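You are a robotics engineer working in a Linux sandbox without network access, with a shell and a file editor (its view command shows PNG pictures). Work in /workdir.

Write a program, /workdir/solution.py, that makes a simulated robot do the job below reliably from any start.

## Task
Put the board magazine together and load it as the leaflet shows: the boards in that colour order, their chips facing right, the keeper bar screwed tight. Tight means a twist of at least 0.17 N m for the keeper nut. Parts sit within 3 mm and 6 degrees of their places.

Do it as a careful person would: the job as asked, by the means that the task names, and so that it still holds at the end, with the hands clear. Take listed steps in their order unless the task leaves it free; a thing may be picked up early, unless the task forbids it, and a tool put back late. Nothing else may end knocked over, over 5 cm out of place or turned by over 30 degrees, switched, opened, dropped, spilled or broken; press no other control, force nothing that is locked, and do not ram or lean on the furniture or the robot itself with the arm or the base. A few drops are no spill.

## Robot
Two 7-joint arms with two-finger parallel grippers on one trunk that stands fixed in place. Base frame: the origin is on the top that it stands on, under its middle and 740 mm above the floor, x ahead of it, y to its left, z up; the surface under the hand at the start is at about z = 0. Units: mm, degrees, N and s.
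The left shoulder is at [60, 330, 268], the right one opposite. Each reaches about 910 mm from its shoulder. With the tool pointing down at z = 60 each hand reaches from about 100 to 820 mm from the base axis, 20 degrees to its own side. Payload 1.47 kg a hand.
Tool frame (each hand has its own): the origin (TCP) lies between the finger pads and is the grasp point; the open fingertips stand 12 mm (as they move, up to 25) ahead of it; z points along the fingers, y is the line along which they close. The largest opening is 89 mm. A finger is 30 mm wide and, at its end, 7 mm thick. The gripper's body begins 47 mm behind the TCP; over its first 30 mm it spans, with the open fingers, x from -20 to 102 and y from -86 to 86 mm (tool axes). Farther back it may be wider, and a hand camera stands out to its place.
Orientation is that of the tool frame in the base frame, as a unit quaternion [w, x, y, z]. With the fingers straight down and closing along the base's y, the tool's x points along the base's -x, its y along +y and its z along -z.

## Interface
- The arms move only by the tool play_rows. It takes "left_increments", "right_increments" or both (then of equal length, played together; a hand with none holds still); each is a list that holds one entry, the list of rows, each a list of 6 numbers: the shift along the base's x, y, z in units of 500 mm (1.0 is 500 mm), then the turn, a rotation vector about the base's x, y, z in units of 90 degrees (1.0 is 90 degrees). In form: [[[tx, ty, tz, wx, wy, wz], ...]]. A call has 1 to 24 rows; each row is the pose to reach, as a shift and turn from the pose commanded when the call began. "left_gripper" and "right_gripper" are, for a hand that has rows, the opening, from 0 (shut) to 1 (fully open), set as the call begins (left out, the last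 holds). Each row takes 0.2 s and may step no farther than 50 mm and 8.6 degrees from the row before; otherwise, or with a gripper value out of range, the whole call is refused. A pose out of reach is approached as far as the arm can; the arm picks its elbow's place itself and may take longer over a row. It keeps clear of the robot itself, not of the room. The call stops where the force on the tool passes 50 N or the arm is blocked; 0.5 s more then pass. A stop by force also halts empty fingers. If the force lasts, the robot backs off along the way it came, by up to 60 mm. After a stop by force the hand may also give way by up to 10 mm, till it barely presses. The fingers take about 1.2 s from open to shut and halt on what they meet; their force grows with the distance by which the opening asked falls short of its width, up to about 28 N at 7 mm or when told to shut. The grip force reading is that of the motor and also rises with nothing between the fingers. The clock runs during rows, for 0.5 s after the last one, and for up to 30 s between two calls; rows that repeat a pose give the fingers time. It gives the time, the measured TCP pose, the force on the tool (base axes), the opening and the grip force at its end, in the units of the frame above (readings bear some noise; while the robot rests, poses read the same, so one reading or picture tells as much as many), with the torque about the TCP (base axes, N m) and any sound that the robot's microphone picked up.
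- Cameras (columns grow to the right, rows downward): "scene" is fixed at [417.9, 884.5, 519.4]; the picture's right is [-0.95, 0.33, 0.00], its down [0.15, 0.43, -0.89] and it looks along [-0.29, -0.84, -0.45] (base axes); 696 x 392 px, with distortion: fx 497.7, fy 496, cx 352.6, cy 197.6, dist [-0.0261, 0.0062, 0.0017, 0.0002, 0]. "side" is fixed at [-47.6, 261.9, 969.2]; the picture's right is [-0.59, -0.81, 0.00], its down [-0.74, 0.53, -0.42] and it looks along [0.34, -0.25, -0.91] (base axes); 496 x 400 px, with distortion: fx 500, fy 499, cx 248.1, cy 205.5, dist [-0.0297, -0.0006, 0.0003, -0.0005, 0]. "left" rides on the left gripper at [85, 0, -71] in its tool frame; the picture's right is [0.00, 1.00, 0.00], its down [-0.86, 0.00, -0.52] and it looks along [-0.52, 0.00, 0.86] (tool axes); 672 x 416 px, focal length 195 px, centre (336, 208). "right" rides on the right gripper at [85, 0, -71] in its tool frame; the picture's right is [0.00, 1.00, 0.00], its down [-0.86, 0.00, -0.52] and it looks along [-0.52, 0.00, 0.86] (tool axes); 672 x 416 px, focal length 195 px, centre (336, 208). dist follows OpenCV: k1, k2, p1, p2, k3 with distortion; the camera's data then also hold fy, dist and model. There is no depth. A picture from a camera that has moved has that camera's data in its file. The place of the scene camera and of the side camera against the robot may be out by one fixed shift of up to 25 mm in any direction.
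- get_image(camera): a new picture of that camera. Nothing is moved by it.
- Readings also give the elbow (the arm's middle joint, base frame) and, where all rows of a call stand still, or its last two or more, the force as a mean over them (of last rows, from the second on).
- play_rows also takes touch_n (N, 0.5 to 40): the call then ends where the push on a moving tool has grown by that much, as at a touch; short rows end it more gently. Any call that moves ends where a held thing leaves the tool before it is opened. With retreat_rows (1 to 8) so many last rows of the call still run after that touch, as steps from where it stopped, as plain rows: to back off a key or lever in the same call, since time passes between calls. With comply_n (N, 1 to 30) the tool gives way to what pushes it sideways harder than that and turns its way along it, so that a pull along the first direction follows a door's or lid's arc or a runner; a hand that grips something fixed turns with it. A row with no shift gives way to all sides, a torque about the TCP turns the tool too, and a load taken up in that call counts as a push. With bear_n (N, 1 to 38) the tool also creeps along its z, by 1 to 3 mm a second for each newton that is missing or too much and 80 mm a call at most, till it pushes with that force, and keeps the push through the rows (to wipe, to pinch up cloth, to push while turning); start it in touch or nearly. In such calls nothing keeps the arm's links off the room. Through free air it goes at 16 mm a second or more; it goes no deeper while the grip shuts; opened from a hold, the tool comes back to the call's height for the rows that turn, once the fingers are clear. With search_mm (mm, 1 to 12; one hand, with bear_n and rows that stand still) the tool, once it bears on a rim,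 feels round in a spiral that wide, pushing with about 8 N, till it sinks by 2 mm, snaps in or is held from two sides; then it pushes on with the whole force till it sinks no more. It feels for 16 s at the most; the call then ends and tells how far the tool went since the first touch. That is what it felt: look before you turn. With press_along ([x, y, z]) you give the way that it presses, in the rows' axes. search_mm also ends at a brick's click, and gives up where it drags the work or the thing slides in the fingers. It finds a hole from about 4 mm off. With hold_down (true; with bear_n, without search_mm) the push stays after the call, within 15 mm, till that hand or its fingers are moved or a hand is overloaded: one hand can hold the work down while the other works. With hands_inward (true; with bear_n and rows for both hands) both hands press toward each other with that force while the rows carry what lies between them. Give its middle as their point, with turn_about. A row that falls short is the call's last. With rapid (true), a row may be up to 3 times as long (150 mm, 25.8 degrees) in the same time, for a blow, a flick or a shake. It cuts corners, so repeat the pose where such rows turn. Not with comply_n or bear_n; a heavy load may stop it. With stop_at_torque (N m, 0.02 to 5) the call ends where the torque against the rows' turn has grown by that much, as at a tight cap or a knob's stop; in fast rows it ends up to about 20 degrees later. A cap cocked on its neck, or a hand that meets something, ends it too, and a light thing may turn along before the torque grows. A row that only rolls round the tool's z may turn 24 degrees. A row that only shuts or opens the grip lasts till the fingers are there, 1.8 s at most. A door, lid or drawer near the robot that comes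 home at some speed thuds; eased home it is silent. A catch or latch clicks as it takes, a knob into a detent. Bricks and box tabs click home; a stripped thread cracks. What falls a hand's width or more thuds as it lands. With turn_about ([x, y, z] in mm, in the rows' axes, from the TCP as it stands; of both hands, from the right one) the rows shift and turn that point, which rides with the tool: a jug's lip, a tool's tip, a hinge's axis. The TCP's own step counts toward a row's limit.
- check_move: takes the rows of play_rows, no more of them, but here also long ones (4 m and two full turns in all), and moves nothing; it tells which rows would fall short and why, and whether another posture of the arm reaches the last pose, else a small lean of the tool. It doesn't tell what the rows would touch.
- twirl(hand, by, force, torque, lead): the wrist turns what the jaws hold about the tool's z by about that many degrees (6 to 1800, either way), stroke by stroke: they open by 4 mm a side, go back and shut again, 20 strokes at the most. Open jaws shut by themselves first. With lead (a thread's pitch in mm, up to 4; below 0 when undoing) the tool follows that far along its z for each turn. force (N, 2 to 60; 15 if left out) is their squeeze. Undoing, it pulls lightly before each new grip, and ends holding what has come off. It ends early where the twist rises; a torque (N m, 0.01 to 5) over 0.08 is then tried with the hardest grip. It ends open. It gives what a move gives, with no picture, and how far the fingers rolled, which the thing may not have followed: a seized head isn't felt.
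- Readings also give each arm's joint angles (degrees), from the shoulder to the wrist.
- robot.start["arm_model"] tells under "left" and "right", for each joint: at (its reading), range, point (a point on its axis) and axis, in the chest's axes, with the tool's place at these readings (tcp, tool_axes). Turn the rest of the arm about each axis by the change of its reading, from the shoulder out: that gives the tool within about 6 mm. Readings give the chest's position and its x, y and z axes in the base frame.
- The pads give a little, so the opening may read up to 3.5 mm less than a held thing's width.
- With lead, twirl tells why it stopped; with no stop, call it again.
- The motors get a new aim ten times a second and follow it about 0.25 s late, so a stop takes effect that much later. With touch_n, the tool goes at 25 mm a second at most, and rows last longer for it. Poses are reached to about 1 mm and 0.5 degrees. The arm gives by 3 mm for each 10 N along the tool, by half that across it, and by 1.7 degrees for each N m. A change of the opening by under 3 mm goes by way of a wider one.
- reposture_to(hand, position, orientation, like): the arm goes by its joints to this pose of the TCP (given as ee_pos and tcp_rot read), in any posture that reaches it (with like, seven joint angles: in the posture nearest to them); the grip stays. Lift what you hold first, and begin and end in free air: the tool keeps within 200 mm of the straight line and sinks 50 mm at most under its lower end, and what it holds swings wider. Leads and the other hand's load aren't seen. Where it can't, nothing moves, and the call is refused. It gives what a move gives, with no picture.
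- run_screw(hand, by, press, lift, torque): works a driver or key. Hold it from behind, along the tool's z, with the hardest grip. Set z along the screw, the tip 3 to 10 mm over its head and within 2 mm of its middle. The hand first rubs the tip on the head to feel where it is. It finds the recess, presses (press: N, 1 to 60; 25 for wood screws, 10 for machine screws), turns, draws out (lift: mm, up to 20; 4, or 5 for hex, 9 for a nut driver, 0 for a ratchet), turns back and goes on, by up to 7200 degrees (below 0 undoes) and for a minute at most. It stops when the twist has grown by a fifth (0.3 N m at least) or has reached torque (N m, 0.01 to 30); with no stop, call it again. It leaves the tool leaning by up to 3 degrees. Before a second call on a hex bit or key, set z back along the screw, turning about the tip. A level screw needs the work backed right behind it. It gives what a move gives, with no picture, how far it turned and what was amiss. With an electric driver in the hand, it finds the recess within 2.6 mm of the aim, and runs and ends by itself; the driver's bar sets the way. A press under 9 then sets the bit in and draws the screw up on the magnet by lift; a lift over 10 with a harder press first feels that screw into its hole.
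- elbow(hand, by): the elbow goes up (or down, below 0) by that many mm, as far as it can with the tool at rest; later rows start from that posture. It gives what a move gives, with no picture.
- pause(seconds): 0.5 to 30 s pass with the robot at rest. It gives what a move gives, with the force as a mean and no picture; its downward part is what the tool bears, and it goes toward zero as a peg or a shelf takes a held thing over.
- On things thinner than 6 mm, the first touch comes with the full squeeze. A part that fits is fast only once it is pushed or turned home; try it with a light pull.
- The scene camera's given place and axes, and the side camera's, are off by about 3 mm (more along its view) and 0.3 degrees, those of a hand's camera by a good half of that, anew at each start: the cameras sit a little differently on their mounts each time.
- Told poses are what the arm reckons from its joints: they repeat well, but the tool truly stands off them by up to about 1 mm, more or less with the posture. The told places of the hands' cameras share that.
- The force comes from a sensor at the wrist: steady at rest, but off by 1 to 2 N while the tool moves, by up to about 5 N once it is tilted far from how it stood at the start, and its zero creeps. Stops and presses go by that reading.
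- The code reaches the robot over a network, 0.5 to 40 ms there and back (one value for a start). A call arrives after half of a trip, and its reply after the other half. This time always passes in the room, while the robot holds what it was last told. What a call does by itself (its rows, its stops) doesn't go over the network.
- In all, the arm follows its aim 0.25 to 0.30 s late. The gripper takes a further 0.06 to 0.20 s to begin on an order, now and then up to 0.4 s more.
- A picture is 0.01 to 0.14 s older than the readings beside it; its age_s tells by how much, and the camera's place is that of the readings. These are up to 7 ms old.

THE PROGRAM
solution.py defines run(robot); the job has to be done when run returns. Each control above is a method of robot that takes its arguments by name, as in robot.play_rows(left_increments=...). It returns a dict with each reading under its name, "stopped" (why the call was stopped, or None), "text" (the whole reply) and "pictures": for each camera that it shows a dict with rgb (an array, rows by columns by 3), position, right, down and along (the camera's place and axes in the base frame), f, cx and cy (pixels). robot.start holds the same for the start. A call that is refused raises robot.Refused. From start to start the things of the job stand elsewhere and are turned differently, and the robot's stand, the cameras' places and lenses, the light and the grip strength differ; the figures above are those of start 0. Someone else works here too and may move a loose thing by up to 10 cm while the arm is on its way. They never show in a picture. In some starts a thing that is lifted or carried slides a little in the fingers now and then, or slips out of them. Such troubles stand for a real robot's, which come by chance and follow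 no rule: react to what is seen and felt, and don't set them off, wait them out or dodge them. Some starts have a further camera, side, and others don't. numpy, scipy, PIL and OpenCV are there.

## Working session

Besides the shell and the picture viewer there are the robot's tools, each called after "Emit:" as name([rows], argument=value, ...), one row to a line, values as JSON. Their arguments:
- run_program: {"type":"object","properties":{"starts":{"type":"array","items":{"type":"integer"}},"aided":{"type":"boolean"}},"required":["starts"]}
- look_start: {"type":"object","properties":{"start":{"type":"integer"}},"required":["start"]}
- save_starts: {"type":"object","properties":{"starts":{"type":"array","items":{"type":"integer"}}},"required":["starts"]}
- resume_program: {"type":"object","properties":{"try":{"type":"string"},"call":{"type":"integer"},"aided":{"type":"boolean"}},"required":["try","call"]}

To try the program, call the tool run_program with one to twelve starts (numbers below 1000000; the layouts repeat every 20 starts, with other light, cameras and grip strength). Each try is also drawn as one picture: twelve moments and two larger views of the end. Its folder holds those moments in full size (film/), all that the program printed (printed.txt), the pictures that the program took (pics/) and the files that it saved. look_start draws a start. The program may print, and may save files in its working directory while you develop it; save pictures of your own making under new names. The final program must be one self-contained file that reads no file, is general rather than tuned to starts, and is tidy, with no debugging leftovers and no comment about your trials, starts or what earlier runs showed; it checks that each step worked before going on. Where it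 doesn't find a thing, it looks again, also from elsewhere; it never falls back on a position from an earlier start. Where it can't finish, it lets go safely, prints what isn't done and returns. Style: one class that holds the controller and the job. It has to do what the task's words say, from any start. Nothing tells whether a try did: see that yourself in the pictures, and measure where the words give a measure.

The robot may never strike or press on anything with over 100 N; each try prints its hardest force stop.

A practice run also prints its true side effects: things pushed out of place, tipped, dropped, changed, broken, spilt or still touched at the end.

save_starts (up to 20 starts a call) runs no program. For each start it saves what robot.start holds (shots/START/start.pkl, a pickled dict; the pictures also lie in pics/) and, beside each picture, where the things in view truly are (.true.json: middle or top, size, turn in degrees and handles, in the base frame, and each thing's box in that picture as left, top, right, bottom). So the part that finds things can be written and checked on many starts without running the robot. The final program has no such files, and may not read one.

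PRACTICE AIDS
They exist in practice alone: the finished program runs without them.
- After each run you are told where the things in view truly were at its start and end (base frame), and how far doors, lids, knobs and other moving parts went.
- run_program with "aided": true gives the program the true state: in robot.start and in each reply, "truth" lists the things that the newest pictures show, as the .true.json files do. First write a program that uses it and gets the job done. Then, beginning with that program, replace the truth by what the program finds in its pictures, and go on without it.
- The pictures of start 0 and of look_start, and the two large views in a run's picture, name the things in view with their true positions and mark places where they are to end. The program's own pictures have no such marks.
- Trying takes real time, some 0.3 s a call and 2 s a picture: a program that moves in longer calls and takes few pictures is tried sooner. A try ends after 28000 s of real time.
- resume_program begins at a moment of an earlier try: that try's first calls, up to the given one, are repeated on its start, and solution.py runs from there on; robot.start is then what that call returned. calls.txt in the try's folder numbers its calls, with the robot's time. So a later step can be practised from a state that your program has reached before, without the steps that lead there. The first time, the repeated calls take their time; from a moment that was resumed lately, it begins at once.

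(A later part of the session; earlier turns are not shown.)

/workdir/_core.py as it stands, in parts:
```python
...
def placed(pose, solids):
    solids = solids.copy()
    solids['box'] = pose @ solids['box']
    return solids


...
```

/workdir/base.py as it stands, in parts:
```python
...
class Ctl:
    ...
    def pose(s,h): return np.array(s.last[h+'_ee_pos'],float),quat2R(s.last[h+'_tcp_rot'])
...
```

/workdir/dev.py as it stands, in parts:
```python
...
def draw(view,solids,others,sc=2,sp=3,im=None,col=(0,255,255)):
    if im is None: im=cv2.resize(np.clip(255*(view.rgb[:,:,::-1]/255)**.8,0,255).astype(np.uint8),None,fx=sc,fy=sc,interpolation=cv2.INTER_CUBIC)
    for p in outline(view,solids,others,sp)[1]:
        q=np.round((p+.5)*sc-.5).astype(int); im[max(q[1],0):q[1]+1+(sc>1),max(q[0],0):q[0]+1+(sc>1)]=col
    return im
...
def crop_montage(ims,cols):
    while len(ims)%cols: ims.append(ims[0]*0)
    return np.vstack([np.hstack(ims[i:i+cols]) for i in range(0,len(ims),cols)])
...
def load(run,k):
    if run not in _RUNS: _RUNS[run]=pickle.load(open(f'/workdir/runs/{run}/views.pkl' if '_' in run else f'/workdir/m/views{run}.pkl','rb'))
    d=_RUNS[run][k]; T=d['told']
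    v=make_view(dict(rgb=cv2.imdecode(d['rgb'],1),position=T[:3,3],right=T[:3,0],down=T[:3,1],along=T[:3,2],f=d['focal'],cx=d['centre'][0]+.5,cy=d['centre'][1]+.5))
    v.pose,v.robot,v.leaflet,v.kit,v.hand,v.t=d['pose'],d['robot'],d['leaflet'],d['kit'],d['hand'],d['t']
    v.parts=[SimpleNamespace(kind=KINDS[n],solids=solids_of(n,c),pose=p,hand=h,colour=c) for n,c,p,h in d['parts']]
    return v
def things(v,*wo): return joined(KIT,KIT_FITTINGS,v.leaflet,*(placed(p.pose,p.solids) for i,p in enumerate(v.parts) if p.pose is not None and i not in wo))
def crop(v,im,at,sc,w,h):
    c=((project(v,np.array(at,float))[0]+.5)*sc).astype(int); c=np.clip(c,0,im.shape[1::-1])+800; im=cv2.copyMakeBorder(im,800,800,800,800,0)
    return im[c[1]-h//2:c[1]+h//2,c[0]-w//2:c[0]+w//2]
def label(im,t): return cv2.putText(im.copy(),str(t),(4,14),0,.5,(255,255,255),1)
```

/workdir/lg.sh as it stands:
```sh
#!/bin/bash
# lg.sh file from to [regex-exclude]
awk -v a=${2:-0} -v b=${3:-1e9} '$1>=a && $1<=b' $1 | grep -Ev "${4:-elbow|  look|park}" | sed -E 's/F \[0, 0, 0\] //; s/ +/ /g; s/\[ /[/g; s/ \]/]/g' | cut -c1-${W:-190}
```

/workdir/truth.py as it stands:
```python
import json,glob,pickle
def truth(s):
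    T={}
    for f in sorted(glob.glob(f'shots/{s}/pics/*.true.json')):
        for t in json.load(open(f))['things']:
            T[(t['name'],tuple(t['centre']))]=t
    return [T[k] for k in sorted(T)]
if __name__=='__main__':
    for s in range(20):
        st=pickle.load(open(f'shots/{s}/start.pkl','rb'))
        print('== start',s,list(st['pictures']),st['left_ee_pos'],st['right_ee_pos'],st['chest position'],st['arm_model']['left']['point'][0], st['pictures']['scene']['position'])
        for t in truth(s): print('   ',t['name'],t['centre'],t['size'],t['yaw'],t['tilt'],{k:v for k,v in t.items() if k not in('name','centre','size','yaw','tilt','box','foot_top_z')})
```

Emit:
run_program(starts=[60,64,69,74,75,62,66,72])

```text
start 60: the program ran to its end; ended at 1469 s after 565 calls; force stops 0; side effects: none; picture: runs/016_start60/film.png
truly, at the start (base frame, mm): grooved wall middle [394.0, 120.0, 44.0], turned -90.0 degrees; grooved wall middle [366.0, 120.0, 44.0], turned 90.0 degrees; green finished board middle [360.0, 396.0, 52.0], turned 0.0 degrees; green finished board middle [280.0, -84.0, 52.0], turned 0.0 degrees; blue finished board middle [360.0, -164.0, 52.0], turned 0.0 degrees; red finished board middle [280.0, 316.0, 52.0], turned 0.0 degrees; green finished board middle [280.0, -164.0, 52.0], turned 0.0 degrees; blue finished board middle [280.0, 396.0, 52.0], turned 0.0 degrees; blue finished board middle [360.0, 316.0, 52.0], turned 0.0 degrees; red finished board middle [360.0, -84.0, 52.0], turned 0.0 degrees; end plate middle [198.0, 345.0, 30.0], turned -90.0 degrees; end plate middle [198.0, -105.0, 30.0], turned -90.0 degrees; keeper bar middle [322.0, 120.0, 20.0], turned -90.0 degrees; keeper nut middle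 [55.0, 450.0, 7.0], turned 145.0 degrees; keeper nut middle [100.0, -4.0, 7.0], turned 68.0 degrees; board magazine leaflet middle [528.0, 108.0, 133.0], turned -90.0 degrees
truly, at the end (base frame, mm): grooved wall middle [271.0, 120.0, 50.0], turned -90.0 degrees; grooved wall middle [197.0, 120.0, 50.0], turned 90.0 degrees; green finished board middle [234.0, 107.0, 72.0], turned 0.0 degrees; green finished board middle [234.0, 195.0, 72.0], turned 0.0 degrees; blue finished board middle [234.0, 151.0, 72.0], turned 0.0 degrees; red finished board middle [234.0, 41.0, 72.0], turned 0.0 degrees; green finished board middle [234.0, 173.0, 72.0], turned 0.0 degrees; blue finished board middle [234.0, 89.0, 72.0], turned 180.0 degrees; blue finished board middle [234.0, 63.0, 72.0], turned 0.0 degrees; red finished board middle [234.0, 129.0, 72.0], turned 0.0 degrees; end plate middle [234.0, 215.0, 64.0], turned -180.0 degrees; end plate middle [234.0, 25.0, 64.0], turned 0.0 degrees; keeper bar middle [234.0, 120.0, 121.0], turned -90.0 degrees; keeper nut middle [234.0, 244.0, 132.0], turned -1.0 degrees; keeper nut middle [234.0, -4.0, 132.0], turned 76.0 degrees
the leaflet shows green, green, blue, red, green, blue, blue, red
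the wall slipped out; trying again
the right arm did not get there: stopped in row 1 (right hand): the held thing left the tool; the commanded pose is now the measured one; trying again
the board slipped out; trying again
the keeper nut slipped out; trying again
the magazine is built, loaded and screwed tight

start 64: the program ran to its end; ended at 1311 s after 507 calls; force stops 0; side effects: none; picture: runs/016_start64/film.png
truly, at the start (base frame, mm): grooved wall middle [394.0, 120.0, 44.0], turned -90.0 degrees; grooved wall middle [366.0, 120.0, 44.0], turned 90.0 degrees; green finished board middle [360.0, 396.0, 52.0], turned 0.0 degrees; green finished board middle [280.0, -84.0, 52.0], turned 0.0 degrees; blue finished board middle [360.0, -164.0, 52.0], turned 0.0 degrees; red finished board middle [280.0, 316.0, 52.0], turned 0.0 degrees; green finished board middle [280.0, -164.0, 52.0], turned 0.0 degrees; blue finished board middle [280.0, 396.0, 52.0], turned 0.0 degrees; blue finished board middle [360.0, 316.0, 52.0], turned 0.0 degrees; red finished board middle [360.0, -84.0, 52.0], turned 0.0 degrees; end plate middle [198.0, 345.0, 30.0], turned -90.0 degrees; end plate middle [198.0, -105.0, 30.0], turned -90.0 degrees; keeper bar middle [322.0, 120.0, 20.0], turned -90.0 degrees; keeper nut middle [164.0, 488.0, 10.0], turned 6.0 degrees; keeper nut middle [70.0, -218.0, 7.0], turned -98.0 degrees; board magazine leaflet middle [542.0, 133.0, 133.0], turned -94.0 degrees
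truly, at the end (base frame, mm): grooved wall middle [271.0, 120.0, 50.0], turned -90.0 degrees; grooved wall middle [197.0, 120.0, 50.0], turned 90.0 degrees; green finished board middle [234.0, 107.0, 72.0], turned 0.0 degrees; green finished board middle [234.0, 195.0, 72.0], turned 0.0 degrees; blue finished board middle [234.0, 151.0, 72.0], turned 0.0 degrees; red finished board middle [233.0, 41.0, 72.0], turned 0.0 degrees; green finished board middle [234.0, 173.0, 72.0], turned 0.0 degrees; blue finished board middle [234.0, 85.0, 72.0], turned 0.0 degrees; blue finished board middle [234.0, 63.0, 72.0], turned 0.0 degrees; red finished board middle [234.0, 129.0, 72.0], turned 0.0 degrees; end plate middle [234.0, 215.0, 64.0], turned 180.0 degrees; end plate middle [234.0, 26.0, 64.0], turned 0.0 degrees; keeper bar middle [234.0, 120.0, 121.0], turned -90.0 degrees; keeper nut middle [234.0, 244.0, 132.0], turned 128.0 degrees; keeper nut middle [234.0, -4.0, 132.0], turned 160.0 degrees
the leaflet shows green, green, blue, red, green, blue, blue, red
the fingers did not get hold of the keeper nut; trying again
the magazine is built, loaded and screwed tight

start 69: the program ran to its end; ended at 1239 s after 486 calls; force stops 0; side effects: none; picture: runs/016_start69/film.png
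truly, at the start (base frame, mm): grooved wall middle [394.0, 120.0, 44.0], turned -90.0 degrees; grooved wall middle [366.0, 120.0, 44.0], turned 90.0 degrees; green finished board middle [360.0, 396.0, 52.0], turned 0.0 degrees; green finished board middle [280.0, -84.0, 52.0], turned 0.0 degrees; blue finished board middle [360.0, -164.0, 52.0], turned 0.0 degrees; red finished board middle [280.0, 316.0, 52.0], turned 0.0 degrees; green finished board middle [280.0, -164.0, 52.0], turned 0.0 degrees; blue finished board middle [280.0, 396.0, 52.0], turned 0.0 degrees; blue finished board middle [360.0, 316.0, 52.0], turned 0.0 degrees; red finished board middle [360.0, -84.0, 52.0], turned 0.0 degrees; end plate middle [198.0, 345.0, 30.0], turned -90.0 degrees; end plate middle [198.0, -105.0, 30.0], turned -90.0 degrees; keeper bar middle [322.0, 120.0, 20.0], turned -90.0 degrees; keeper nut middle [121.0, 199.0, 7.0], turned -35.0 degrees; keeper nut middle [176.0, -234.0, 15.0], turned -153.0 degrees; board magazine leaflet middle [543.0, 64.0, 133.0], turned -94.0 degrees
truly, at the end (base frame, mm): grooved wall middle [271.0, 120.0, 50.0], turned -90.0 degrees; grooved wall middle [197.0, 120.0, 50.0], turned 90.0 degrees; green finished board middle [234.0, 107.0, 72.0], turned 0.0 degrees; green finished board middle [234.0, 195.0, 72.0], turned 0.0 degrees; blue finished board middle [234.0, 151.0, 72.0], turned 0.0 degrees; red finished board middle [234.0, 41.0, 72.0], turned 0.0 degrees; green finished board middle [234.0, 173.0, 72.0], turned 0.0 degrees; blue finished board middle [234.0, 85.0, 72.0], turned 0.0 degrees; blue finished board middle [235.0, 63.0, 72.0], turned 0.0 degrees; red finished board middle [234.0, 129.0, 72.0], turned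 0.0 degrees; end plate middle [234.0, 215.0, 64.0], turned -180.0 degrees; end plate middle [234.0, 25.0, 64.0], turned 0.0 degrees; keeper bar middle [234.0, 119.0, 121.0], turned -90.0 degrees; keeper nut middle [234.0, 244.0, 132.0], turned -108.0 degrees; keeper nut middle [234.0, -4.0, 132.0], turned 142.0 degrees
the leaflet shows green, green, blue, red, green, blue, blue, red
the end plate slipped out; trying again
the right arm did not get there: stopped in row 1 (right hand): the held thing left the tool; the commanded pose is now the measured one; trying again
the right hand has no free way; trying again
the magazine is built, loaded and screwed tight

start 74: the program ran to its end; ended at 1541 s after 568 calls; force stops 0; side effects: none; picture: runs/016_start74/film.png
truly, at the start (base frame, mm): grooved wall middle [394.0, 120.0, 44.0], turned -90.0 degrees; grooved wall middle [366.0, 120.0, 44.0], turned 90.0 degrees; green finished board middle [360.0, 396.0, 52.0], turned 0.0 degrees; green finished board middle [280.0, -84.0, 52.0], turned 0.0 degrees; blue finished board middle [360.0, -164.0, 52.0], turned 0.0 degrees; red finished board middle [280.0, 316.0, 52.0], turned 0.0 degrees; green finished board middle [280.0, -164.0, 52.0], turned 0.0 degrees; blue finished board middle [280.0, 396.0, 52.0], turned 0.0 degrees; blue finished board middle [360.0, 316.0, 52.0], turned 0.0 degrees; red finished board middle [360.0, -84.0, 52.0], turned 0.0 degrees; end plate middle [198.0, 345.0, 30.0], turned -90.0 degrees; end plate middle [198.0, -105.0, 30.0], turned -90.0 degrees; keeper bar middle [322.0, 120.0, 20.0], turned -90.0 degrees; keeper nut middle [243.0, 463.0, 15.0], turned 36.0 degrees; keeper nut middle [155.0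, -243.0, 8.0], turned 120.0 degrees; board magazine leaflet middle [540.0, 69.0, 133.0], turned -89.0 degrees
truly, at the end (base frame, mm): grooved wall middle [271.0, 120.0, 50.0], turned -90.0 degrees; grooved wall middle [197.0, 120.0, 50.0], turned 90.0 degrees; green finished board middle [234.0, 107.0, 72.0], turned 0.0 degrees; green finished board middle [234.0, 195.0, 72.0], turned 0.0 degrees; blue finished board middle [234.0, 151.0, 72.0], turned 0.0 degrees; red finished board middle [234.0, 41.0, 72.0], turned 0.0 degrees; green finished board middle [234.0, 173.0, 72.0], turned 0.0 degrees; blue finished board middle [233.0, 85.0, 72.0], turned 0.0 degrees; blue finished board middle [234.0, 63.0, 72.0], turned 0.0 degrees; red finished board middle [234.0, 129.0, 72.0], turned 0.0 degrees; end plate middle [234.0, 215.0, 64.0], turned -180.0 degrees; end plate middle [234.0, 25.0, 64.0], turned 0.0 degrees; keeper bar middle [234.0, 119.0, 121.0], turned -90.0 degrees; keeper nut middle [234.0, 244.0, 132.0], turned -127.0 degrees; keeper nut middle [234.0, -4.0, 132.0], turned 97.0 degrees
the leaflet shows green, green, blue, red, green, blue, blue, red
the board slipped out; trying again
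the right arm did not get there: it fell short; trying again
the board is not where it was; trying again
the magazine is built, loaded and screwed tight

start 75: the program ran to its end; ended at 1137 s after 458 calls; force stops 0; side effects: none; picture: runs/016_start75/film.png
truly, at the start (base frame, mm): grooved wall middle [394.0, 120.0, 44.0], turned -90.0 degrees; grooved wall middle [366.0, 120.0, 44.0], turned 90.0 degrees; green finished board middle [360.0, 396.0, 52.0], turned 0.0 degrees; green finished board middle [280.0, -84.0, 52.0], turned 0.0 degrees; blue finished board middle [360.0, -164.0, 52.0], turned 0.0 degrees; red finished board middle [280.0, 316.0, 52.0], turned 0.0 degrees; green finished board middle [280.0, -164.0, 52.0], turned 0.0 degrees; blue finished board middle [280.0, 396.0, 52.0], turned 0.0 degrees; blue finished board middle [360.0, 316.0, 52.0], turned 0.0 degrees; red finished board middle [360.0, -84.0, 52.0], turned 0.0 degrees; end plate middle [198.0, 345.0, 30.0], turned -90.0 degrees; end plate middle [198.0, -105.0, 30.0], turned -90.0 degrees; keeper bar middle [322.0, 120.0, 20.0], turned -90.0 degrees; keeper nut middle [408.0, 281.0, 15.0], turned 100.0 degrees; keeper nut middle [320.0, -248.0, 10.0], turned 132.0 degrees; board magazine leaflet middle [546.0, 130.0, 133.0], turned -87.0 degrees
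truly, at the end (base frame, mm): grooved wall middle [271.0, 120.0, 50.0], turned -90.0 degrees; grooved wall middle [197.0, 120.0, 50.0], turned 90.0 degrees; green finished board middle [234.0, 107.0, 72.0], turned 0.0 degrees; green finished board middle [234.0, 195.0, 72.0], turned 0.0 degrees; blue finished board middle [234.0, 151.0, 72.0], turned 0.0 degrees; red finished board middle [235.0, 41.0, 72.0], turned 0.0 degrees; green finished board middle [234.0, 173.0, 72.0], turned 0.0 degrees; blue finished board middle [234.0, 85.0, 72.0], turned 0.0 degrees; blue finished board middle [234.0, 63.0, 72.0], turned 0.0 degrees; red finished board middle [234.0, 129.0, 72.0], turned 0.0 degrees; end plate middle [234.0, 215.0, 64.0], turned -180.0 degrees; end plate middle [234.0, 25.0, 64.0], turned 0.0 degrees; keeper bar middle [234.0, 120.0, 121.0], turned -90.0 degrees; keeper nut middle [234.0, 244.0, 132.0], turned 52.0 degrees; keeper nut middle [234.0, -4.0, 132.0], turned -155.0 degrees
the leaflet shows green, green, blue, red, green, blue, blue, red
the magazine is built, loaded and screwed tight

start 62: the program ran to its end; ended at 1332 s after 517 calls; force stops 0; side effects: none; picture: runs/016_start62/film.png
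truly, at the start (base frame, mm): grooved wall middle [394.0, 70.0, 44.0], turned -90.0 degrees; grooved wall middle [366.0, 70.0, 44.0], turned 90.0 degrees; green finished board middle [360.0, 346.0, 52.0], turned 0.0 degrees; green finished board middle [280.0, -134.0, 52.0], turned 0.0 degrees; blue finished board middle [360.0, -214.0, 52.0], turned 0.0 degrees; red finished board middle [280.0, 266.0, 52.0], turned 0.0 degrees; green finished board middle [280.0, -214.0, 52.0], turned 0.0 degrees; blue finished board middle [280.0, 346.0, 52.0], turned 0.0 degrees; blue finished board middle [360.0, 266.0, 52.0], turned 0.0 degrees; red finished board middle [360.0, -134.0, 52.0], turned 0.0 degrees; end plate middle [198.0, 295.0, 30.0], turned -90.0 degrees; end plate middle [198.0, -155.0, 30.0], turned -90.0 degrees; keeper bar middle [322.0, 70.0, 20.0], turned -90.0 degrees; keeper nut middle [463.0, 398.0, 7.0], turned 125.0 degrees; keeper nut middle [396.0, -268.0, 15.0], turned -56.0 degrees; board magazine leaflet middle [550.0, 98.0, 133.0], turned -93.0 degrees
truly, at the end (base frame, mm): grooved wall middle [271.0, 70.0, 50.0], turned -90.0 degrees; grooved wall middle [197.0, 70.0, 50.0], turned 90.0 degrees; green finished board middle [234.0, 57.0, 72.0], turned 0.0 degrees; green finished board middle [234.0, 145.0, 72.0], turned 0.0 degrees; blue finished board middle [233.0, 101.0, 72.0], turned 0.0 degrees; red finished board middle [234.0, -9.0, 72.0], turned 0.0 degrees; green finished board middle [234.0, 123.0, 72.0], turned 0.0 degrees; blue finished board middle [233.0, 35.0, 72.0], turned 0.0 degrees; blue finished board middle [234.0, 13.0, 72.0], turned 0.0 degrees; red finished board middle [234.0, 79.0, 72.0], turned 0.0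 degrees; end plate middle [234.0, 165.0, 64.0], turned -180.0 degrees; end plate middle [234.0, -25.0, 64.0], turned 0.0 degrees; keeper bar middle [234.0, 70.0, 121.0], turned -90.0 degrees; keeper nut middle [234.0, 194.0, 132.0], turned 60.0 degrees; keeper nut middle [234.0, -54.0, 132.0], turned -124.0 degrees
the leaflet shows green, green, blue, red, green, blue, blue, red
the fingers did not get hold of the keeper bar; trying again
the fingers did not get hold of the keeper nut; trying again
the fingers did not get hold of the keeper nut; trying again
the right arm did not get there: it fell short; trying again
the magazine is built, loaded and screwed tight

start 66: the program ran to its end; ended at 1562 s after 609 calls; force stops 0; side effects: none; picture: runs/016_start66/film.png
truly, at the start (base frame, mm): grooved wall middle [444.0, 20.0, 44.0], turned -90.0 degrees; grooved wall middle [416.0, 20.0, 44.0], turned 90.0 degrees; green finished board middle [410.0, 296.0, 52.0], turned 0.0 degrees; green finished board middle [330.0, -184.0, 52.0], turned 0.0 degrees; blue finished board middle [410.0, -264.0, 52.0], turned 0.0 degrees; red finished board middle [330.0, 216.0, 52.0], turned 0.0 degrees; green finished board middle [330.0, -264.0, 52.0], turned 0.0 degrees; blue finished board middle [330.0, 296.0, 52.0], turned 0.0 degrees; blue finished board middle [410.0, 216.0, 52.0], turned 0.0 degrees; red finished board middle [410.0, -184.0, 52.0], turned 0.0 degrees; end plate middle [248.0, 245.0, 30.0], turned -90.0 degrees; end plate middle [248.0, -205.0, 30.0], turned -90.0 degrees; keeper bar middle [372.0, 20.0, 20.0], turned -90.0 degrees; keeper nut middle [534.0, 275.0, 7.0], turned 158.0 degrees; keeper nut middle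 [174.0, -312.0, 7.0], turned 143.0 degrees; board magazine leaflet middle [580.0, -27.0, 133.0], turned -89.0 degrees
truly, at the end (base frame, mm): grooved wall middle [321.0, 20.0, 50.0], turned -90.0 degrees; grooved wall middle [247.0, 20.0, 50.0], turned 90.0 degrees; green finished board middle [284.0, 7.0, 72.0], turned 0.0 degrees; green finished board middle [284.0, 95.0, 72.0], turned 0.0 degrees; blue finished board middle [284.0, 51.0, 72.0], turned 0.0 degrees; red finished board middle [284.0, -59.0, 72.0], turned 0.0 degrees; green finished board middle [284.0, 73.0, 72.0], turned 0.0 degrees; blue finished board middle [284.0, -15.0, 72.0], turned 0.0 degrees; blue finished board middle [284.0, -37.0, 72.0], turned 0.0 degrees; red finished board middle [284.0, 29.0, 72.0], turned 0.0 degrees; end plate middle [284.0, 115.0, 64.0], turned -180.0 degrees; end plate middle [284.0, -75.0, 64.0], turned 0.0 degrees; keeper bar middle [284.0, 19.0, 121.0], turned 90.0 degrees; keeper nut middle [284.0, 144.0, 132.0], turned 84.0 degrees; keeper nut middle [284.0, -104.0, 132.0], turned -152.0 degrees
the leaflet shows green, green, blue, red, green, blue, blue, red
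the board slipped out; trying again
the fingers did not get hold of the keeper bar; trying again
the keeper nut slipped out; trying again
the magazine is built, loaded and screwed tight

start 72: the program ran to its end; ended at 1206 s after 465 calls; force stops 0; side effects: none; picture: runs/016_start72/film.png
truly, at the start (base frame, mm): grooved wall middle [394.0, 70.0, 44.0], turned -90.0 degrees; grooved wall middle [366.0, 70.0, 44.0], turned 90.0 degrees; green finished board middle [360.0, 346.0, 52.0], turned 0.0 degrees; green finished board middle [280.0, -134.0, 52.0], turned 0.0 degrees; blue finished board middle [360.0, -214.0, 52.0], turned 0.0 degrees; red finished board middle [280.0, 266.0, 52.0], turned 0.0 degrees; green finished board middle [280.0, -214.0, 52.0], turned 0.0 degrees; blue finished board middle [280.0, 346.0, 52.0], turned 0.0 degrees; blue finished board middle [360.0, 266.0, 52.0], turned 0.0 degrees; red finished board middle [360.0, -134.0, 52.0], turned 0.0 degrees; end plate middle [198.0, 295.0, 30.0], turned -90.0 degrees; end plate middle [198.0, -155.0, 30.0], turned -90.0 degrees; keeper bar middle [322.0, 70.0, 20.0], turned -90.0 degrees; keeper nut middle [180.0, 464.0, 7.0], turned -67.0 degrees; keeper nut middle [218.0, -278.0, 15.0], turned 87.0 degrees; board magazine leaflet middle [553.0, 48.0, 133.0], turned -90.0 degrees
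truly, at the end (base frame, mm): grooved wall middle [271.0, 70.0, 50.0], turned -90.0 degrees; grooved wall middle [197.0, 70.0, 50.0], turned 90.0 degrees; green finished board middle [234.0, 57.0, 72.0], turned 0.0 degrees; green finished board middle [234.0, 145.0, 72.0], turned 0.0 degrees; blue finished board middle [234.0, 101.0, 72.0], turned 0.0 degrees; red finished board middle [233.0, -9.0, 72.0], turned 0.0 degrees; green finished board middle [233.0, 123.0, 72.0], turned 0.0 degrees; blue finished board middle [233.0, 35.0, 72.0], turned 0.0 degrees; blue finished board middle [233.0, 13.0, 72.0], turned 0.0 degrees; red finished board middle [233.0, 79.0, 72.0], turned 0.0 degrees; end plate middle [234.0, 165.0, 64.0], turned -180.0 degrees; end plate middle [234.0, -24.0, 64.0], turned 0.0 degrees; keeper bar middle [233.0, 70.0, 121.0], turned -90.0 degrees; keeper nut middle [234.0, 194.0, 132.0], turned -179.0 degrees; keeper nut middle [234.0, -54.0, 132.0], turned 71.0 degrees
the leaflet shows green, green, blue, red, green, blue, blue, red
the magazine is built, loaded and screwed tight
```

```bash
cd /workdir
grep -n "board slipped" runs/016_start60/log.txt | head -3; T=$(grep "board slipped" runs/016_start60/log.txt | awk '{print int($1)}' | head -1); W=170 ./lg.sh runs/016_start60/log.txt $((T-22)) $((T+130)) "park| repos|play_ \[" | head -60
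```

```text
364:  596.5    69 !! call the board slipped out
 574.9 67 l play_ [1.2 -11.2 132.] F [0.6, -2.1, 0.4] op 12.8 [10, -40, 44, 160, 32, 56, 25] 
 576.6 67 look 72 l True [85.6 -11.7 263.] kit [233.6 119.81 0.33 0.06 -0.11 0.03]
 576.6 67 look 73 r True [43.7 -249.7 179.7] kit [235.26 124.82 0.02 -0.15 -0.12 -0.02]
 576.6 68 fit inspect 2 0.67 moved [-1.3 -0.2 -0.2 -0.2 -0.1 0.2] at [-1.3 -11.1 71.8 -0.2 -0.1 0.1]
 576.6 68 HOME board7 [0. 0. 0.] 0.0
 576.6 68 INSTALL board6 blue goal [0. -33. 72. 0. 0. -0.2]
 576.6 69 take board6 left cost 5.2 op 25 w 7 tip [0. 0. 25.] z [-1.7 0.7 -9.8] x [9.8 0.1 -1.7]
 583.4 69 l play_ [60.3 280.4 160.5] F [-0.2, -0.6, 0.1] op 25.0 [22, -41, -35, 156, -24, 71, 6] 
 584.9 69 look 74 l True [154.7 277.8 217.1] kit [233.65 120.32 1.58 -0.33 -0.05 -0.02]
 584.9 69 likeliest 1 2 [44.8 275.9 51.7 5.7 -0.1 0.3] lean 6 0.9 430
 588.1 69 l play_ {'touch_n': 6} [50.9 272.1 112.3] F [0.3, 0.0, 0.0] op 25.0 [-13, -30, -1, 164, -3, 56, -12] 
 589.4 69 l play_ [51.7 280.6 112.2] F [-0.1, -0.3, 0.1] op 25.0 [-14, -29, -2, 163, -4, 56, -13] 
 591.0 69 l play_ {'touch_n': 6} [49.6 280.4 101.4] F [0.3, -0.7, -0.1] op 25.0 [-14, -28, -2, 164, -4, 54, -13] 
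 592.3 69 l play_ [49.5 280.3 101.3] F [0.2, -0.6, 0.1] op 6.7 [-14, -28, -2, 164, -4, 54, -13] 
 596.5 69 !! call the board slipped out
 596.5 69 LOCATE board6
 601.9 70 l play_ [69.7 6. 259.3] F [-0.1, -0.3, -0.1] op 89.0 [-12, -29, 54, 128, 3, 86, 64] 
 603.9 70 look 75 l True [143.3 15.1 342.7] kit [232.89 120.11 0.69 -0.11 0.06 0.05]
 609.4 70 l play_ [69. 44.1 178.] F [0.0, -0.2, 0.1] op 89.0 [60, -17, -12, 142, -20, 75, -32] 
 610.4 70 l play_ [69.1 44.1 178.1] F [-0.1, -0.2, -0.1] op 89.0 [60, -17, -12, 142, -20, 75, -32] 
 610.4 70 look 76 l True [67.5 -61.2 206.2] kit [233.03 118.6 0.57 -0.06 -0.03 0.12]
 615.8 71 l play_ [69.6 6.5 258.9] F [0.0, -0.2, 0.1] op 89.0 [76, -16, -21, 126, -19, 90, -150] 
 616.7 71 l play_ [69.6 6.6 259.] F [0.1, -0.3, -0.2] op 89.0 [76, -16, -21, 126, -19, 90, -150] 
 618.0 71 look 77 l True [-3.8 13.6 341.9] kit [232.86 120.02 0.24 -0.11 -0.1 0.06]
 618.0 76 likeliest 3 14 [25.7 247.3 26.9 89.8 -1.4 -0.6] lean 90 0.94 1149
 618.0 76 likeliest 3 14 [25.7 248. 26.3 89.6 -1. -1.] lean 90 0.92 1153
 628.1 76 l play_ [108.3 108. 221.1] F [0.0, -0.3, 0.2] op 89.0 [33, -15, -5, 132, -11, 85, -91] 
 633.1 76 l play_ [103.3 220.2 184.4] F [0.0, -0.3, 0.0] op 89.0 [13, -14, -11, 138, -6, 81, -22] 
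 635.4 76 l play_ [94.5 246.8 174.4] F [-0.1, -0.5, 0.0] op 89.0 [7, -14, -12, 139, -5, 80, -2] 
 635.4 76 fit register 1 0.61 moved [0.8 -0.6 0.5 -0. 0. -0.1] at [0.8 -0.6 0.5 -0. 0. -0.1]
 635.4 76 look 78 l True [199.4 247.2 203.] kit [233.65 119.4 0.51 -0.04 0.03 -0.02]
 640.4 76 l play_ [94.6 247.9 174.3] F [0.1, -0.5, -0.1] op 89.0 [16, -14, -21, 139, -6, 80, -90] 
 641.7 77 look 79 l True [125.4 162.2 239.3] kit [232.96 119.49 -0.12 -0.08 -0.18 0.04]
 647.1 77 l play_ [95.4 247.4 174.1] F [0.1, 0.0, -0.1] op 89.0 [-16, -14, 10, 140, 0, 79, 33] 
 651.7 77 l play_ [94.8 248. 174.4] F [0.0, 0.0, -0.2] op 89.0 [-28, -15, 20, 140, 2, 79, 141] 
 652.9 77 look 80 l True [57.3 289.6 269.8] kit [233.21 119.86 0.81 -0.18 -0.12 0.1]
 652.9 81 likeliest 3 10 [25.7 247.5 27.7 89.2 -1.1 -0.8] lean 89 0.92 5580
 652.9 81 likeliest 3 10 [25.7 247.1 27.7 1.1 128.5 125.1] lean 92 0.92 5576
 652.9 81 locate gave None [25.7 247.5 27.7 89.2 -1.1 -0.8]
 652.9 83 take board6 left cost 47.0 op 88.8 w 72 tip [0. -3. 0.] z [-0. -2.7 -9.6] x [0.2 9.6 -2.7]
 663.4 83 l play_ [26.2 269.2 99.7] F [0.0, 0.2, 0.2] op 89.0 [-8, -41, -26, 172, -4, 54, 64] 
 664.6 83 look 81 l True [27.1 370.2 145.2] kit [233.27 119.84 0.37 -0.15 -0.09 0.06]
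 664.6 84 likeliest 1 1 [25.9 247.4 27.2 90.1 -1.1 -0.8] lean 90 0.9 5987
 667.1 84 l play_ [25.6 257. 58.9] F [-0.2, 0.1, 0.4] op 89.0 [-26, -31, 2, 176, 21, 43, 48] 
 669.3 84 l play_ {'touch_n': 6} [26.3 252.3 41.3] F [0.1, -0.2, 0.2] op 89.0 [-23, -26, 2, 177, 24, 37, 47] 
 671.1 84 l play_ [26.4 252.1 41.8] F [-0.3, -0.2, 0.2] op 72.0 [-23, -26, 2, 177, 24, 37, 47] 
 672.5 84 HAND_OVER board6
 682.9 86 r play_ [170.2 -228.9 393.1] F [-0.5, 0.1, 0.5] op 70.4 [39, -22, -25, 121, 39, 77, 87] 
 684.2 86 fit register 1 0.0 moved [0. 0. 0. 0. 0. 0.] at [0. 0. 0. 0. 0. 0.]
 684.2 86 fit register 1 0.0 moved [0. 0. 0. 0. 0. 0.] at [0. 0. 0. 0. 0. 0.]
 684.2 88 fit register 1 0.0 moved [0. 0. 0. 0. 0. 0.] at [0. 0. 0. 0. 0. 0.]
 684.2 88 look 82 l False [147.3 -14.9 243.8] kit [233.27 119.84 0.37 -0.15 -0.09 0.06]
 684.2 88 look 83 r True [188.8 -331.3 380.] kit [234.48 121.4 -0.23 -0.03 -0.04 0.15]
 684.2 89 likeliest 2 4 [147.3 -103.6 328.9 -1.3 28. -176.9] lean 18 0.36 -9298
 684.2 89 likeliest 2 4 [146.3 -101. 329.7 -162. -0.9 1.2] lean 162 0.38 -9562
 684.2 90 take board6 right cost 4.5 op 25 w 7 tip [0. 0. 25.] z [-0.2 3.1 -9.5] x [10. 0.2 -0.1]
 692.3 90 r play_ [149.4 -137.2 433.4] F [-1.0, 0.1, 0.5] op 25.0 [21, -12, 13, 99, 18, 83, 32] 
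 692.3 90 look 84 r True [236.6 -155. 498.9] kit [234.2 120.16 -0.45 0.05 -0.17 0.24]
 692.3 90 likeliest 1 1 [147.4 -96.5 329.2 0.6 -27.6 175.8] lean 18 0.6 138
 694.8 90 r play_ [146.7 -117.5 393.7] F [-0.7, 0.0, 0.5] op 25.0 [22, -13, 15, 107, 18, 75, 36] 
```

```bash
cd /workdir && W=170 ./lg.sh runs/016_start60/log.txt 695 760 "park| repos|play_ \[" | head -24; cat > t_v.py <<'E'
from dev import *
run=sys.argv[1]; i=int(sys.argv[2]); sc=int(sys.argv[3]); ims=[]
for k in map(int,sys.argv[4:]):
    v=load(run,k); p=v.parts[i]; pose=p.pose
    for kk in range(k+1,k+4):
        if pose is None: pose=load(run,kk).parts[i].pose
    im=draw(v,placed(pose,p.solids),things(v,i),sc,4); ims.append(label(crop(v,im,pose[:3,3],sc,480,360),f'{k} {v.hand}'))
cv2.imwrite('v/a.png',crop_montage(ims,3))
E
python3 t_v.py 016_start60 6 3 79 81 82 83 84 85
```

```text
 697.0 90 r play_ {'touch_n': 6} [147.5 -111.2 376.4] F [-0.6, -0.1, 0.7] op 25.0 [22, -12, 16, 109, 18, 72, 36] 
 698.3 90 r play_ [147.4 -111.7 376.] F [-1.2, -2.5, 0.3] op 7.0 [22, -12, 16, 109, 18, 73, 35] 
 699.5 90 l play_ [147.3 -85.8 328.4] F [-0.3, 0.0, -0.4] op 88.0 [8, -16, 2, 150, 97, 83, 46] 
 701.4 90 hand_over gave None [147.5 -96.2 329.5 0.6 -27.5 175.9]
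 715.4 91 l play_ [22.3 94.9 194.2] F [-0.1, -0.2, 0.0] op 70.1 [-12, -43, -3, 166, 42, 82, 51] 
 715.4 91 look 85 l True [40.4 202.6 179.2] kit [233.38 120.07 0.57 -0.02 0. -0.02]
 715.4 92 look 86 r True [-84.9 -34.4 273.1] kit [234.17 121.08 -0.11 0.09 -0.15 0.2]
 715.4 92 fit <genexpr> 2 0.87 moved [0.2 -0. 2.4 -0. 0.5 0.1] at [0.3 -34. 156.6 0.1 0.4 -0.1]
 715.4 92 fit <genexpr> 2 0.87 moved [0.2 -0. 2.3 -0. 0.5 0.1] at [0.3 -34. 156.6 0.1 0.4 -0.1]
 718.2 92 look 87 l True [40.3 202.6 179.3] kit [233.39 120.19 0.55 -0.02 0.02 -0.02]
 718.2 92 look 88 r True [-86. -32.3 255.8] kit [234.25 121. -0.39 0.07 -0.14 0.21]
 718.2 93 fit <genexpr> 2 0.87 moved [-0. 0. -0.6 -0.1 0.1 0.] at [0.2 -32. 139.8 0.1 0.1 -0.1]
 718.2 93 fit <genexpr> 2 0.87 moved [-0. 0. -0.6 -0.1 0.2 0.] at [0.2 -32. 139.8 0.1 0.1 -0.1]
 720.0 93 lower drop 12 hold change [0. -0. 2.3 -0.1 0.9 0.1]
 725.0 93 r play_ {'touch_n': 5} [-0. -32.7 140.9] F [-0.7, -0.3, 0.3] op 6.7 [52, 3, 16, 129, -2, 48, -111] 
 726.7 93 r play_ {'touch_n': 5} [-0.4 -33. 131.7] F [-0.5, 0.0, -0.1] op 6.7 [52, 4, 16, 130, -3, 46, -110] 
 726.7 93 lowered True [0.3 0.1 12.3 0.1 0.1 0.]
 728.2 93 r play_ [-0.4 -33.3 131.5] F [-0.7, -1.6, 0.5] op 12.8 [52, 4, 16, 130, -3, 46, -110] 
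 729.9 93 look 89 l True [40.3 202.6 179.3] kit [233.39 120.18 0.56 -0.02 0.02 -0.03]
 729.9 93 look 90 r True [-86.4 -34. 260.4] kit [234.1 121.09 -0.29 0.07 -0.16 0.22]
 729.9 93 fit inspect 2 0.64 moved [0.9 1.5 -2. -0.2 -0.3 0.] at [0.9 -31.5 70. -0.2 -0.3 -0.1]
 729.9 93 HOME board6 [0. 0. 0.] 0.0
 729.9 93 INSTALL board5 blue goal [0. -55. 72. 0. 0. -0.2]
 729.9 94 take board5 left cost 3.7 op 25 w 7 tip [0. 0. 25.] z [0. 0.7 -10.] x [10. 0. 0.]
```

View /workdir/v/a.png

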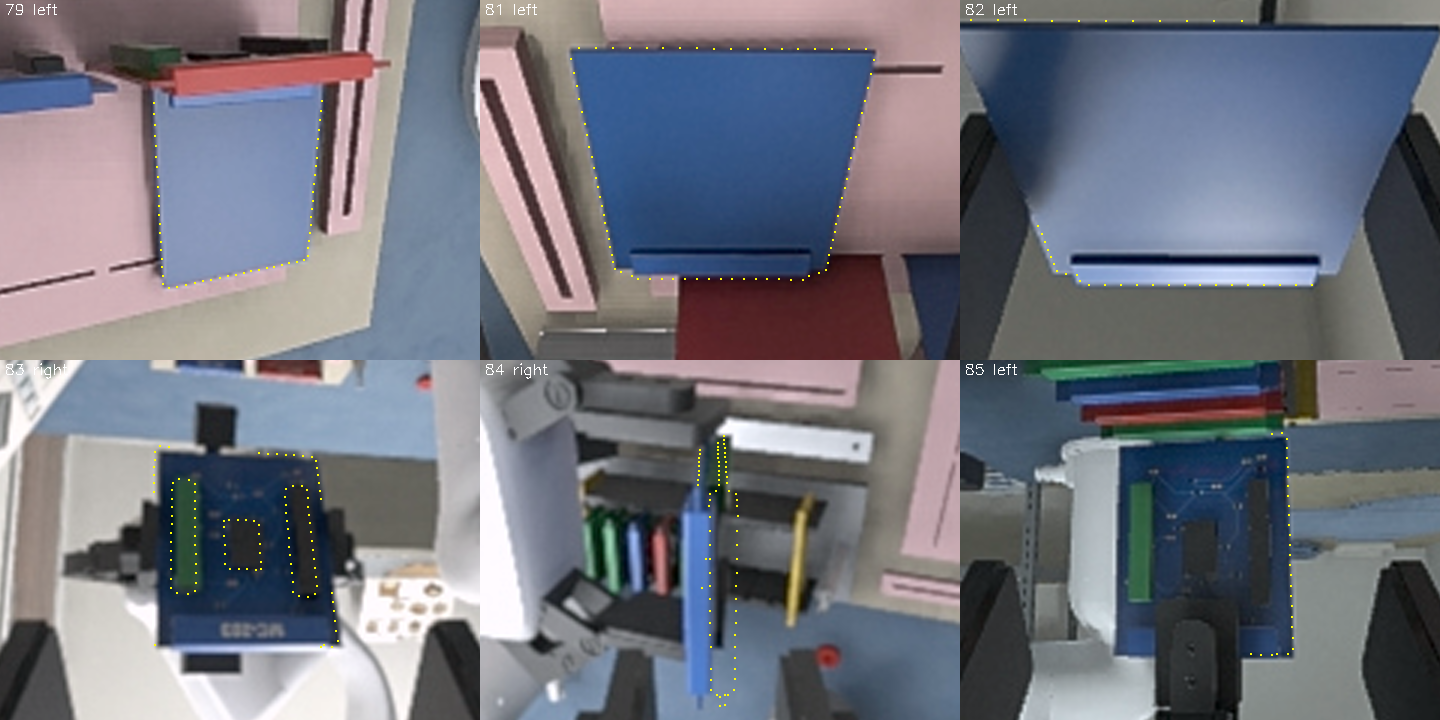

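```bash
cd /workdir && cat > mis.sh <<'E'
#!/bin/bash
# mis.sh run "regex" before after : log round each mishap
for f in runs/$1*/log.txt; do grep -E "!! .*($2)" $f | awk '{print int($1)}' | while read T; do echo "== $f $T"; W=${W:-165} ./lg.sh $f $((T-$3)) $((T+$4)) "${5:-park| repos|  look}"; done; done
E
chmod +x mis.sh; ./mis.sh 016 "hold of the keeper" 9 1
```

```text
== runs/016_start62/log.txt 640
 631.2 66 r play_ [108.9 -0.6 98.6] F [0.3, 0.1, -0.6] op 37.2 [44, 20, 7, 113, 12, 58, 133] 
 631.2 67 likeliest 1 1 [88.7 -1.9 21.2 0.2 0.3 90.1] lean 0 0.9 5371
 633.6 67 r play_ [98.5 -2.2 58.7] F [0.0, 0.2, -0.8] op 33.2 [45, 23, 7, 116, 12, 52, 133] 
 635.6 67 r play_ {'touch_n': 6} [94.8 -2. 43.6] F [0.9, -1.3, 1.6] op 33.2 [45, 24, 7, 117, 12, 49, 133] 
 637.2 67 r play_ [97.5 -0.9 46.4] F [0.0, 0.3, 0.4] op 0.0 [45, 24, 7, 116, 12, 50, 133] stopped in row 1 (right hand): the held thing left the tool; the commanded 
 638.6 67 r play_ [97.8 -1. 46.4] F [0.1, 0.2, -0.5] op 32.8 [45, 24, 7, 116, 12, 50, 133] 
 640.4 67 !! take the fingers did not get hold of the keeper bar
 640.4 67 LOCATE bar12
== runs/016_start62/log.txt 1019
 1010.6 93 r play_ [161.9 -338.1 105.6] F [0.2, 0.5, -0.4] op 30.0 [12, -14, -2, 154, -1, 39, -138] 
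 1010.6 93 likeliest 1 1 [163.2 -338.9 15.4 -165.6 69.5 -1.5] lean 179 0.79 441
 1012.8 93 r play_ [162.1 -339.2 63.3] F [0.6, 0.7, -0.2] op 30.0 [12, -6, -2, 156, -1, 29, -139] 
 1014.8 93 r play_ {'touch_n': 6} [162.1 -339.2 45.7] F [0.6, 0.6, -0.3] op 30.0 [13, -2, -2, 156, 0, 25, -139] 
 1016.2 93 r play_ [162. -339.3 46.4] F [-0.8, -0.1, 2.7] op 0.0 [13, -3, -2, 156, 0, 26, -139] 
 1017.6 93 r play_ [162.8 -338.6 45.6] F [0.8, 0.8, -0.3] op 30.0 [13, -2, -2, 156, 0, 26, -139] 
 1019.2 93 !! take the fingers did not get hold of the keeper nut
 1019.2 93 LOCATE nut14
== runs/016_start62/log.txt 1067
 1058.2 99 likeliest 1 1 [161.6 -335.9 16.2 -165.2 61. 11.5] lean 172 0.69 104
 1060.6 99 r play_ [165.9 -341. 64.3] F [0.6, 0.6, -0.6] op 30.4 [5, -2, 2, 150, 10, 38, 69] 
 1062.6 99 r play_ {'touch_n': 6} [164.4 -338.9 46.9] F [0.3, 0.9, -0.7] op 30.4 [5, 1, 2, 150, 11, 35, 68] 
 1064.2 99 r play_ [164.3 -339.1 47.1] F [0.1, 0.1, 0.3] op 0.0 [5, 0, 2, 150, 12, 35, 68] 
 1065.6 99 r play_ [164.3 -339.1 47.] F [0.2, 0.8, -0.7] op 30.0 [5, 0, 2, 150, 12, 35, 68] 
 1067.4 99 !! take the fingers did not get hold of the keeper nut
 1067.4 99 LOCATE nut14
== runs/016_start64/log.txt 757
 749.9 95 l play_ [63.5 483.3 51.8] F [1.1, -0.8, 0.7] op 42.8 [-62, 10, 11, 135, 4, 52, 110] 
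 752.0 95 l play_ {'touch_n': 6} [61.7 479.1 34.9] F [1.3, -0.3, 0.9] op 42.8 [-66, 12, 14, 137, 2, 48, 111] 
 753.6 95 l play_ [62.9 481.2 37.7] F [2.1, 1.3, 5.1] op 0.0 [-66, 12, 14, 136, 2, 49, 111] 
 755.3 95 l play_ [62.9 481.1 37.9] F [1.2, -0.6, 0.4] op 41.8 [-66, 12, 14, 136, 2, 49, 111] 
 757.1 95 !! take the fingers did not get hold of the keeper nut
 757.1 95 LOCATE nut13
== runs/016_start66/log.txt 692
 684.9 71 l play_ [98.4 2.4 58.2] F [-0.4, 1.2, -0.1] op 32.7 [42, 18, -2, 122, 13, 52, 121] 
 687.0 71 l play_ {'touch_n': 6} [94.5 1.4 43.6] F [-1.0, 1.3, 0.8] op 32.7 [42, 20, -2, 123, 14, 50, 120] stopped in row 7 (left hand): the force on the tool change
 688.6 71 l play_ [95.8 0.6 47.] F [-0.3, 1.3, 6.3] op 0.0 [42, 20, -2, 123, 13, 50, 120] 
 690.3 71 l play_ [95.7 0.7 47.2] F [-0.5, 1.1, -0.2] op 32.7 [42, 20, -2, 123, 13, 50, 120] 
 692.1 71 !! take the fingers did not get hold of the keeper bar
 692.1 71 LOCATE bar12
```

```bash
cd /workdir && for f in runs/016*/log.txt; do grep -A14 "take bar12" $f | grep -E "take bar|likeliest|touch_n|op (0.0|2[0-4])" | head -4 | sed -E 's/ +/ /g; s/\[[-0-9]+, [-0-9]+, [-0-9]+, [-0-9]+.*\]//' | cut -c1-110; done; for f in runs/016*/log.txt; do echo $f; grep -E "LOCATE nut|  look|locate gave|take nut|hold of the keeper nut|nut slipped" $f | awk '/LOCATE nut/{on=1; printf "%s:", $4} on&&/look/{printf " %s",$4} on&&/locate gave/{on=0; $1=$2=$3=$4=$5=""; print} /!!/{print "   FAIL",$5,$6,$7,$8}' | sed -E 's/ +/ /g'; done
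```

```text
 816.8 103 take bar12 left cost 8.6 op 33.25 w 23.25 tip [ 0. 0.9 -3.4] z [-2.6 0. -9.7] x [ 0. 10. 0.]
 826.0 103 likeliest 1 1 [88.5 2.1 20.4 -0.1 0.2 90. ] lean 0 0.91 7895
 830.5 103 l play_ {'touch_n': 6} [94.5 2.1 42.9] F [0.5, 0.5, 2.8] op 32.6  
 831.9 103 l play_ [93.5 2. 40.8] F [-0.3, -0.2, -0.1] op 23.0  
 619.2 66 take bar12 right cost 8.1 op 33.25 w 23.25 tip [ 0. 0.9 -3.4] z [-2.6 0. -9.7] x [ -0. -10. 0.]
 626.7 66 l repos [ 93.1 105.7 806.2] F [-0.9, -1.1, 0.0] op 0.0  
 631.2 67 likeliest 1 1 [88.7 -1.9 21.2 0.2 0.3 90.1] lean 0 0.9 5371
 635.6 67 r play_ {'touch_n': 6} [94.8 -2. 43.6] F [0.9, -1.3, 1.6] op 33.2  
 603.2 65 take bar12 left cost 8.6 op 33.25 w 23.25 tip [ 0. 0.9 -3.4] z [-2.6 0. -9.7] x [ 0. 10. 0.]
 612.3 66 likeliest 1 1 [88.4 1.9 20.5 0.1 0. 90.1] lean 0 0.88 7627
 616.8 66 l play_ {'touch_n': 6} [94.9 2.1 43.4] F [0.1, 0.6, 5.2] op 32.8  
 618.1 66 l play_ [94. 1.7 41.3] F [1.0, 0.2, 1.9] op 23.0  
 675.2 70 take bar12 left cost 7.9 op 33.25 w 23.25 tip [ 0. 0.9 -3.4] z [-2.6 0. -9.7] x [ 0. 10. 0.]
 682.5 71 likeliest 1 1 [88.4 2.1 20.4 0. 0. 90. ] lean 0 0.9 7128
 687.0 71 l play_ {'touch_n': 6} [94.5 1.4 43.6] F [-1.0, 1.3, 0.8] op 32.7  stopped in row 7 (left hand): the
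 688.6 71 l play_ [95.8 0.6 47. ] F [-0.3, 1.3, 6.3] op 0.0  
 641.7 73 take bar12 left cost 8.5 op 33.25 w 23.25 tip [ 0. 0.9 -3.4] z [-2.6 0. -9.7] x [ 0. 10. 0.]
 650.8 74 likeliest 1 1 [88.5 2. 20.4 -0. 0.1 90. ] lean 0 0.92 7836
 655.3 74 l play_ {'touch_n': 6} [94.5 1.9 43.2] F [-1.1, -0.5, 5.1] op 32.7  
 656.6 74 l play_ [93.5 1.9 41.7] F [-0.4, -0.7, 1.8] op 22.8  
 597.7 65 take bar12 right cost 8.2 op 33.25 w 23.25 tip [ 0. 0.9 -3.4] z [-2.6 0. -9.7] x [ -0. -10. 0.]
 610.0 66 likeliest 1 1 [88.6 -1.9 20.7 0.3 0. 90. ] lean 0 0.92 5320
 614.5 66 r play_ {'touch_n': 6} [94.5 -1.8 42.9] F [-0.7, -0.6, 3.0] op 33.2  
 615.8 66 r play_ [93.8 -1.8 41.5] F [-1.0, 0.4, 0.3] op 22.8  
 928.8 238 take bar12 left cost 8.5 op 33.25 w 23.25 tip [ 0. 0.9 -3.4] z [-2.6 0. -9.7] x [ 0. 10. 0.]
 936.1 239 likeliest 1 1 [88.6 2.1 20.5 0.2 0. 90. ] lean 0 0.87 5953
 940.4 239 l play_ {'touch_n': 6} [95.2 2.3 43.5] F [-0.4, 2.1, 4.9] op 32.8  
 941.5 239 l play_ [94.1 2.5 41.4] F [-1.0, 1.2, 1.6] op 23.2  
 593.9 67 take bar12 left cost 8.5 op 33.25 w 23.25 tip [ 0. 0.9 -3.4] z [-2.6 0. -9.7] x [ 0. 10. 0.]
 601.4 67 likeliest 1 1 [88.4 2. 20.6 0.2 0. 90. ] lean 0 0.92 6056
 605.7 67 l play_ {'touch_n': 6} [94.4 1.2 43.2] F [-1.5, 1.2, 5.6] op 32.9  
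 607.0 67 l play_ [94.2 1.2 41.6] F [-1.6, -0.7, 2.2] op 22.9  
runs/016_start60/log.txt
nut14: 112 113 114 [-178.9 330.3 9.6 3.9 4.5 152.7]
 FAIL the keeper nut slipped
nut14: 116 117 118 [-148.3 335.5 9.3 -19.8 0.9 -151.3]
nut13: 131 132 133 [-135.2 -124. 9.6 14.1 10.9 29.9]
runs/016_start62/log.txt
nut13: 104 105 106 [230.3 328.2 11.7 -2.1 2.6 1.9]
nut14: 117 118 119 [ 163.2 -338.4 14.9 -165.6 69.5 -1.4]
 FAIL the fingers did not
nut14: 121 122 123 [ 162.6 -338.1 15.7 -165.2 61. 11.5]
 FAIL the fingers did not
nut14: 125 126 127 [ 158.5 -337.8 17. 6.8 -7.6 85.6]
runs/016_start64/log.txt
nut13: 98 99 100 [-69.9 370. 10.8 -28.9 -12.1 -16.9]
nut13: 106 107 108 [ 59.5 471.3 12. -18.5 -4.9 -74.8]
 FAIL the fingers did not
nut13: 110 111 112 [ 55.9 463.9 10.7 -11.3 -2. -40.5]
nut14: 123 124 125 [-165.6 -338.3 9.6 -3.2 -5.4 43.4]
runs/016_start66/log.txt
nut14: 116 117 118 [250.9 255.3 12.7 -2.7 -9.6 -15.3]
nut13: 129 130 131 [-110.5 -332.2 9.7 0.5 -7.6 110.1]
 FAIL the keeper nut slipped
nut13: 133 134 135 [ 5.7 -163.4 18.8 8.4 0.5 -36.1]
nut13: 145 146 147 [ 1.9 -110.2 136.6 -21. -22.8 -40.8]
runs/016_start69/log.txt
nut13: 104 105 106 [-113.3 79.9 8. -2.6 2.8 -52.1]
nut14: 117 118 119 [ -58.1 -354.7 17.2 10.4 5.1 160.2]
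runs/016_start72/log.txt
nut14: 100 101 102 [-53.7 394.6 12.2 -4.6 -7.5 -34.3]
nut13: 113 114 115 [ -16.1 -348.8 17.1 -0.6 12.3 81.2]
runs/016_start74/log.txt
nut14: 115 116 117 [ 8.5 343.3 16.9 -4.4 33.8 19.1]
nut13: 130 131 132 [ -79.8 -364.1 10.7 -3.6 -8.1 141.6]
runs/016_start75/log.txt
nut13: 100 101 102 [174.3 161.1 16.9 4.5 -4. 81.3]
nut14: 113 114 115 [ 86.6 -370.2 10.5 4.2 56.9 -162. ]
```

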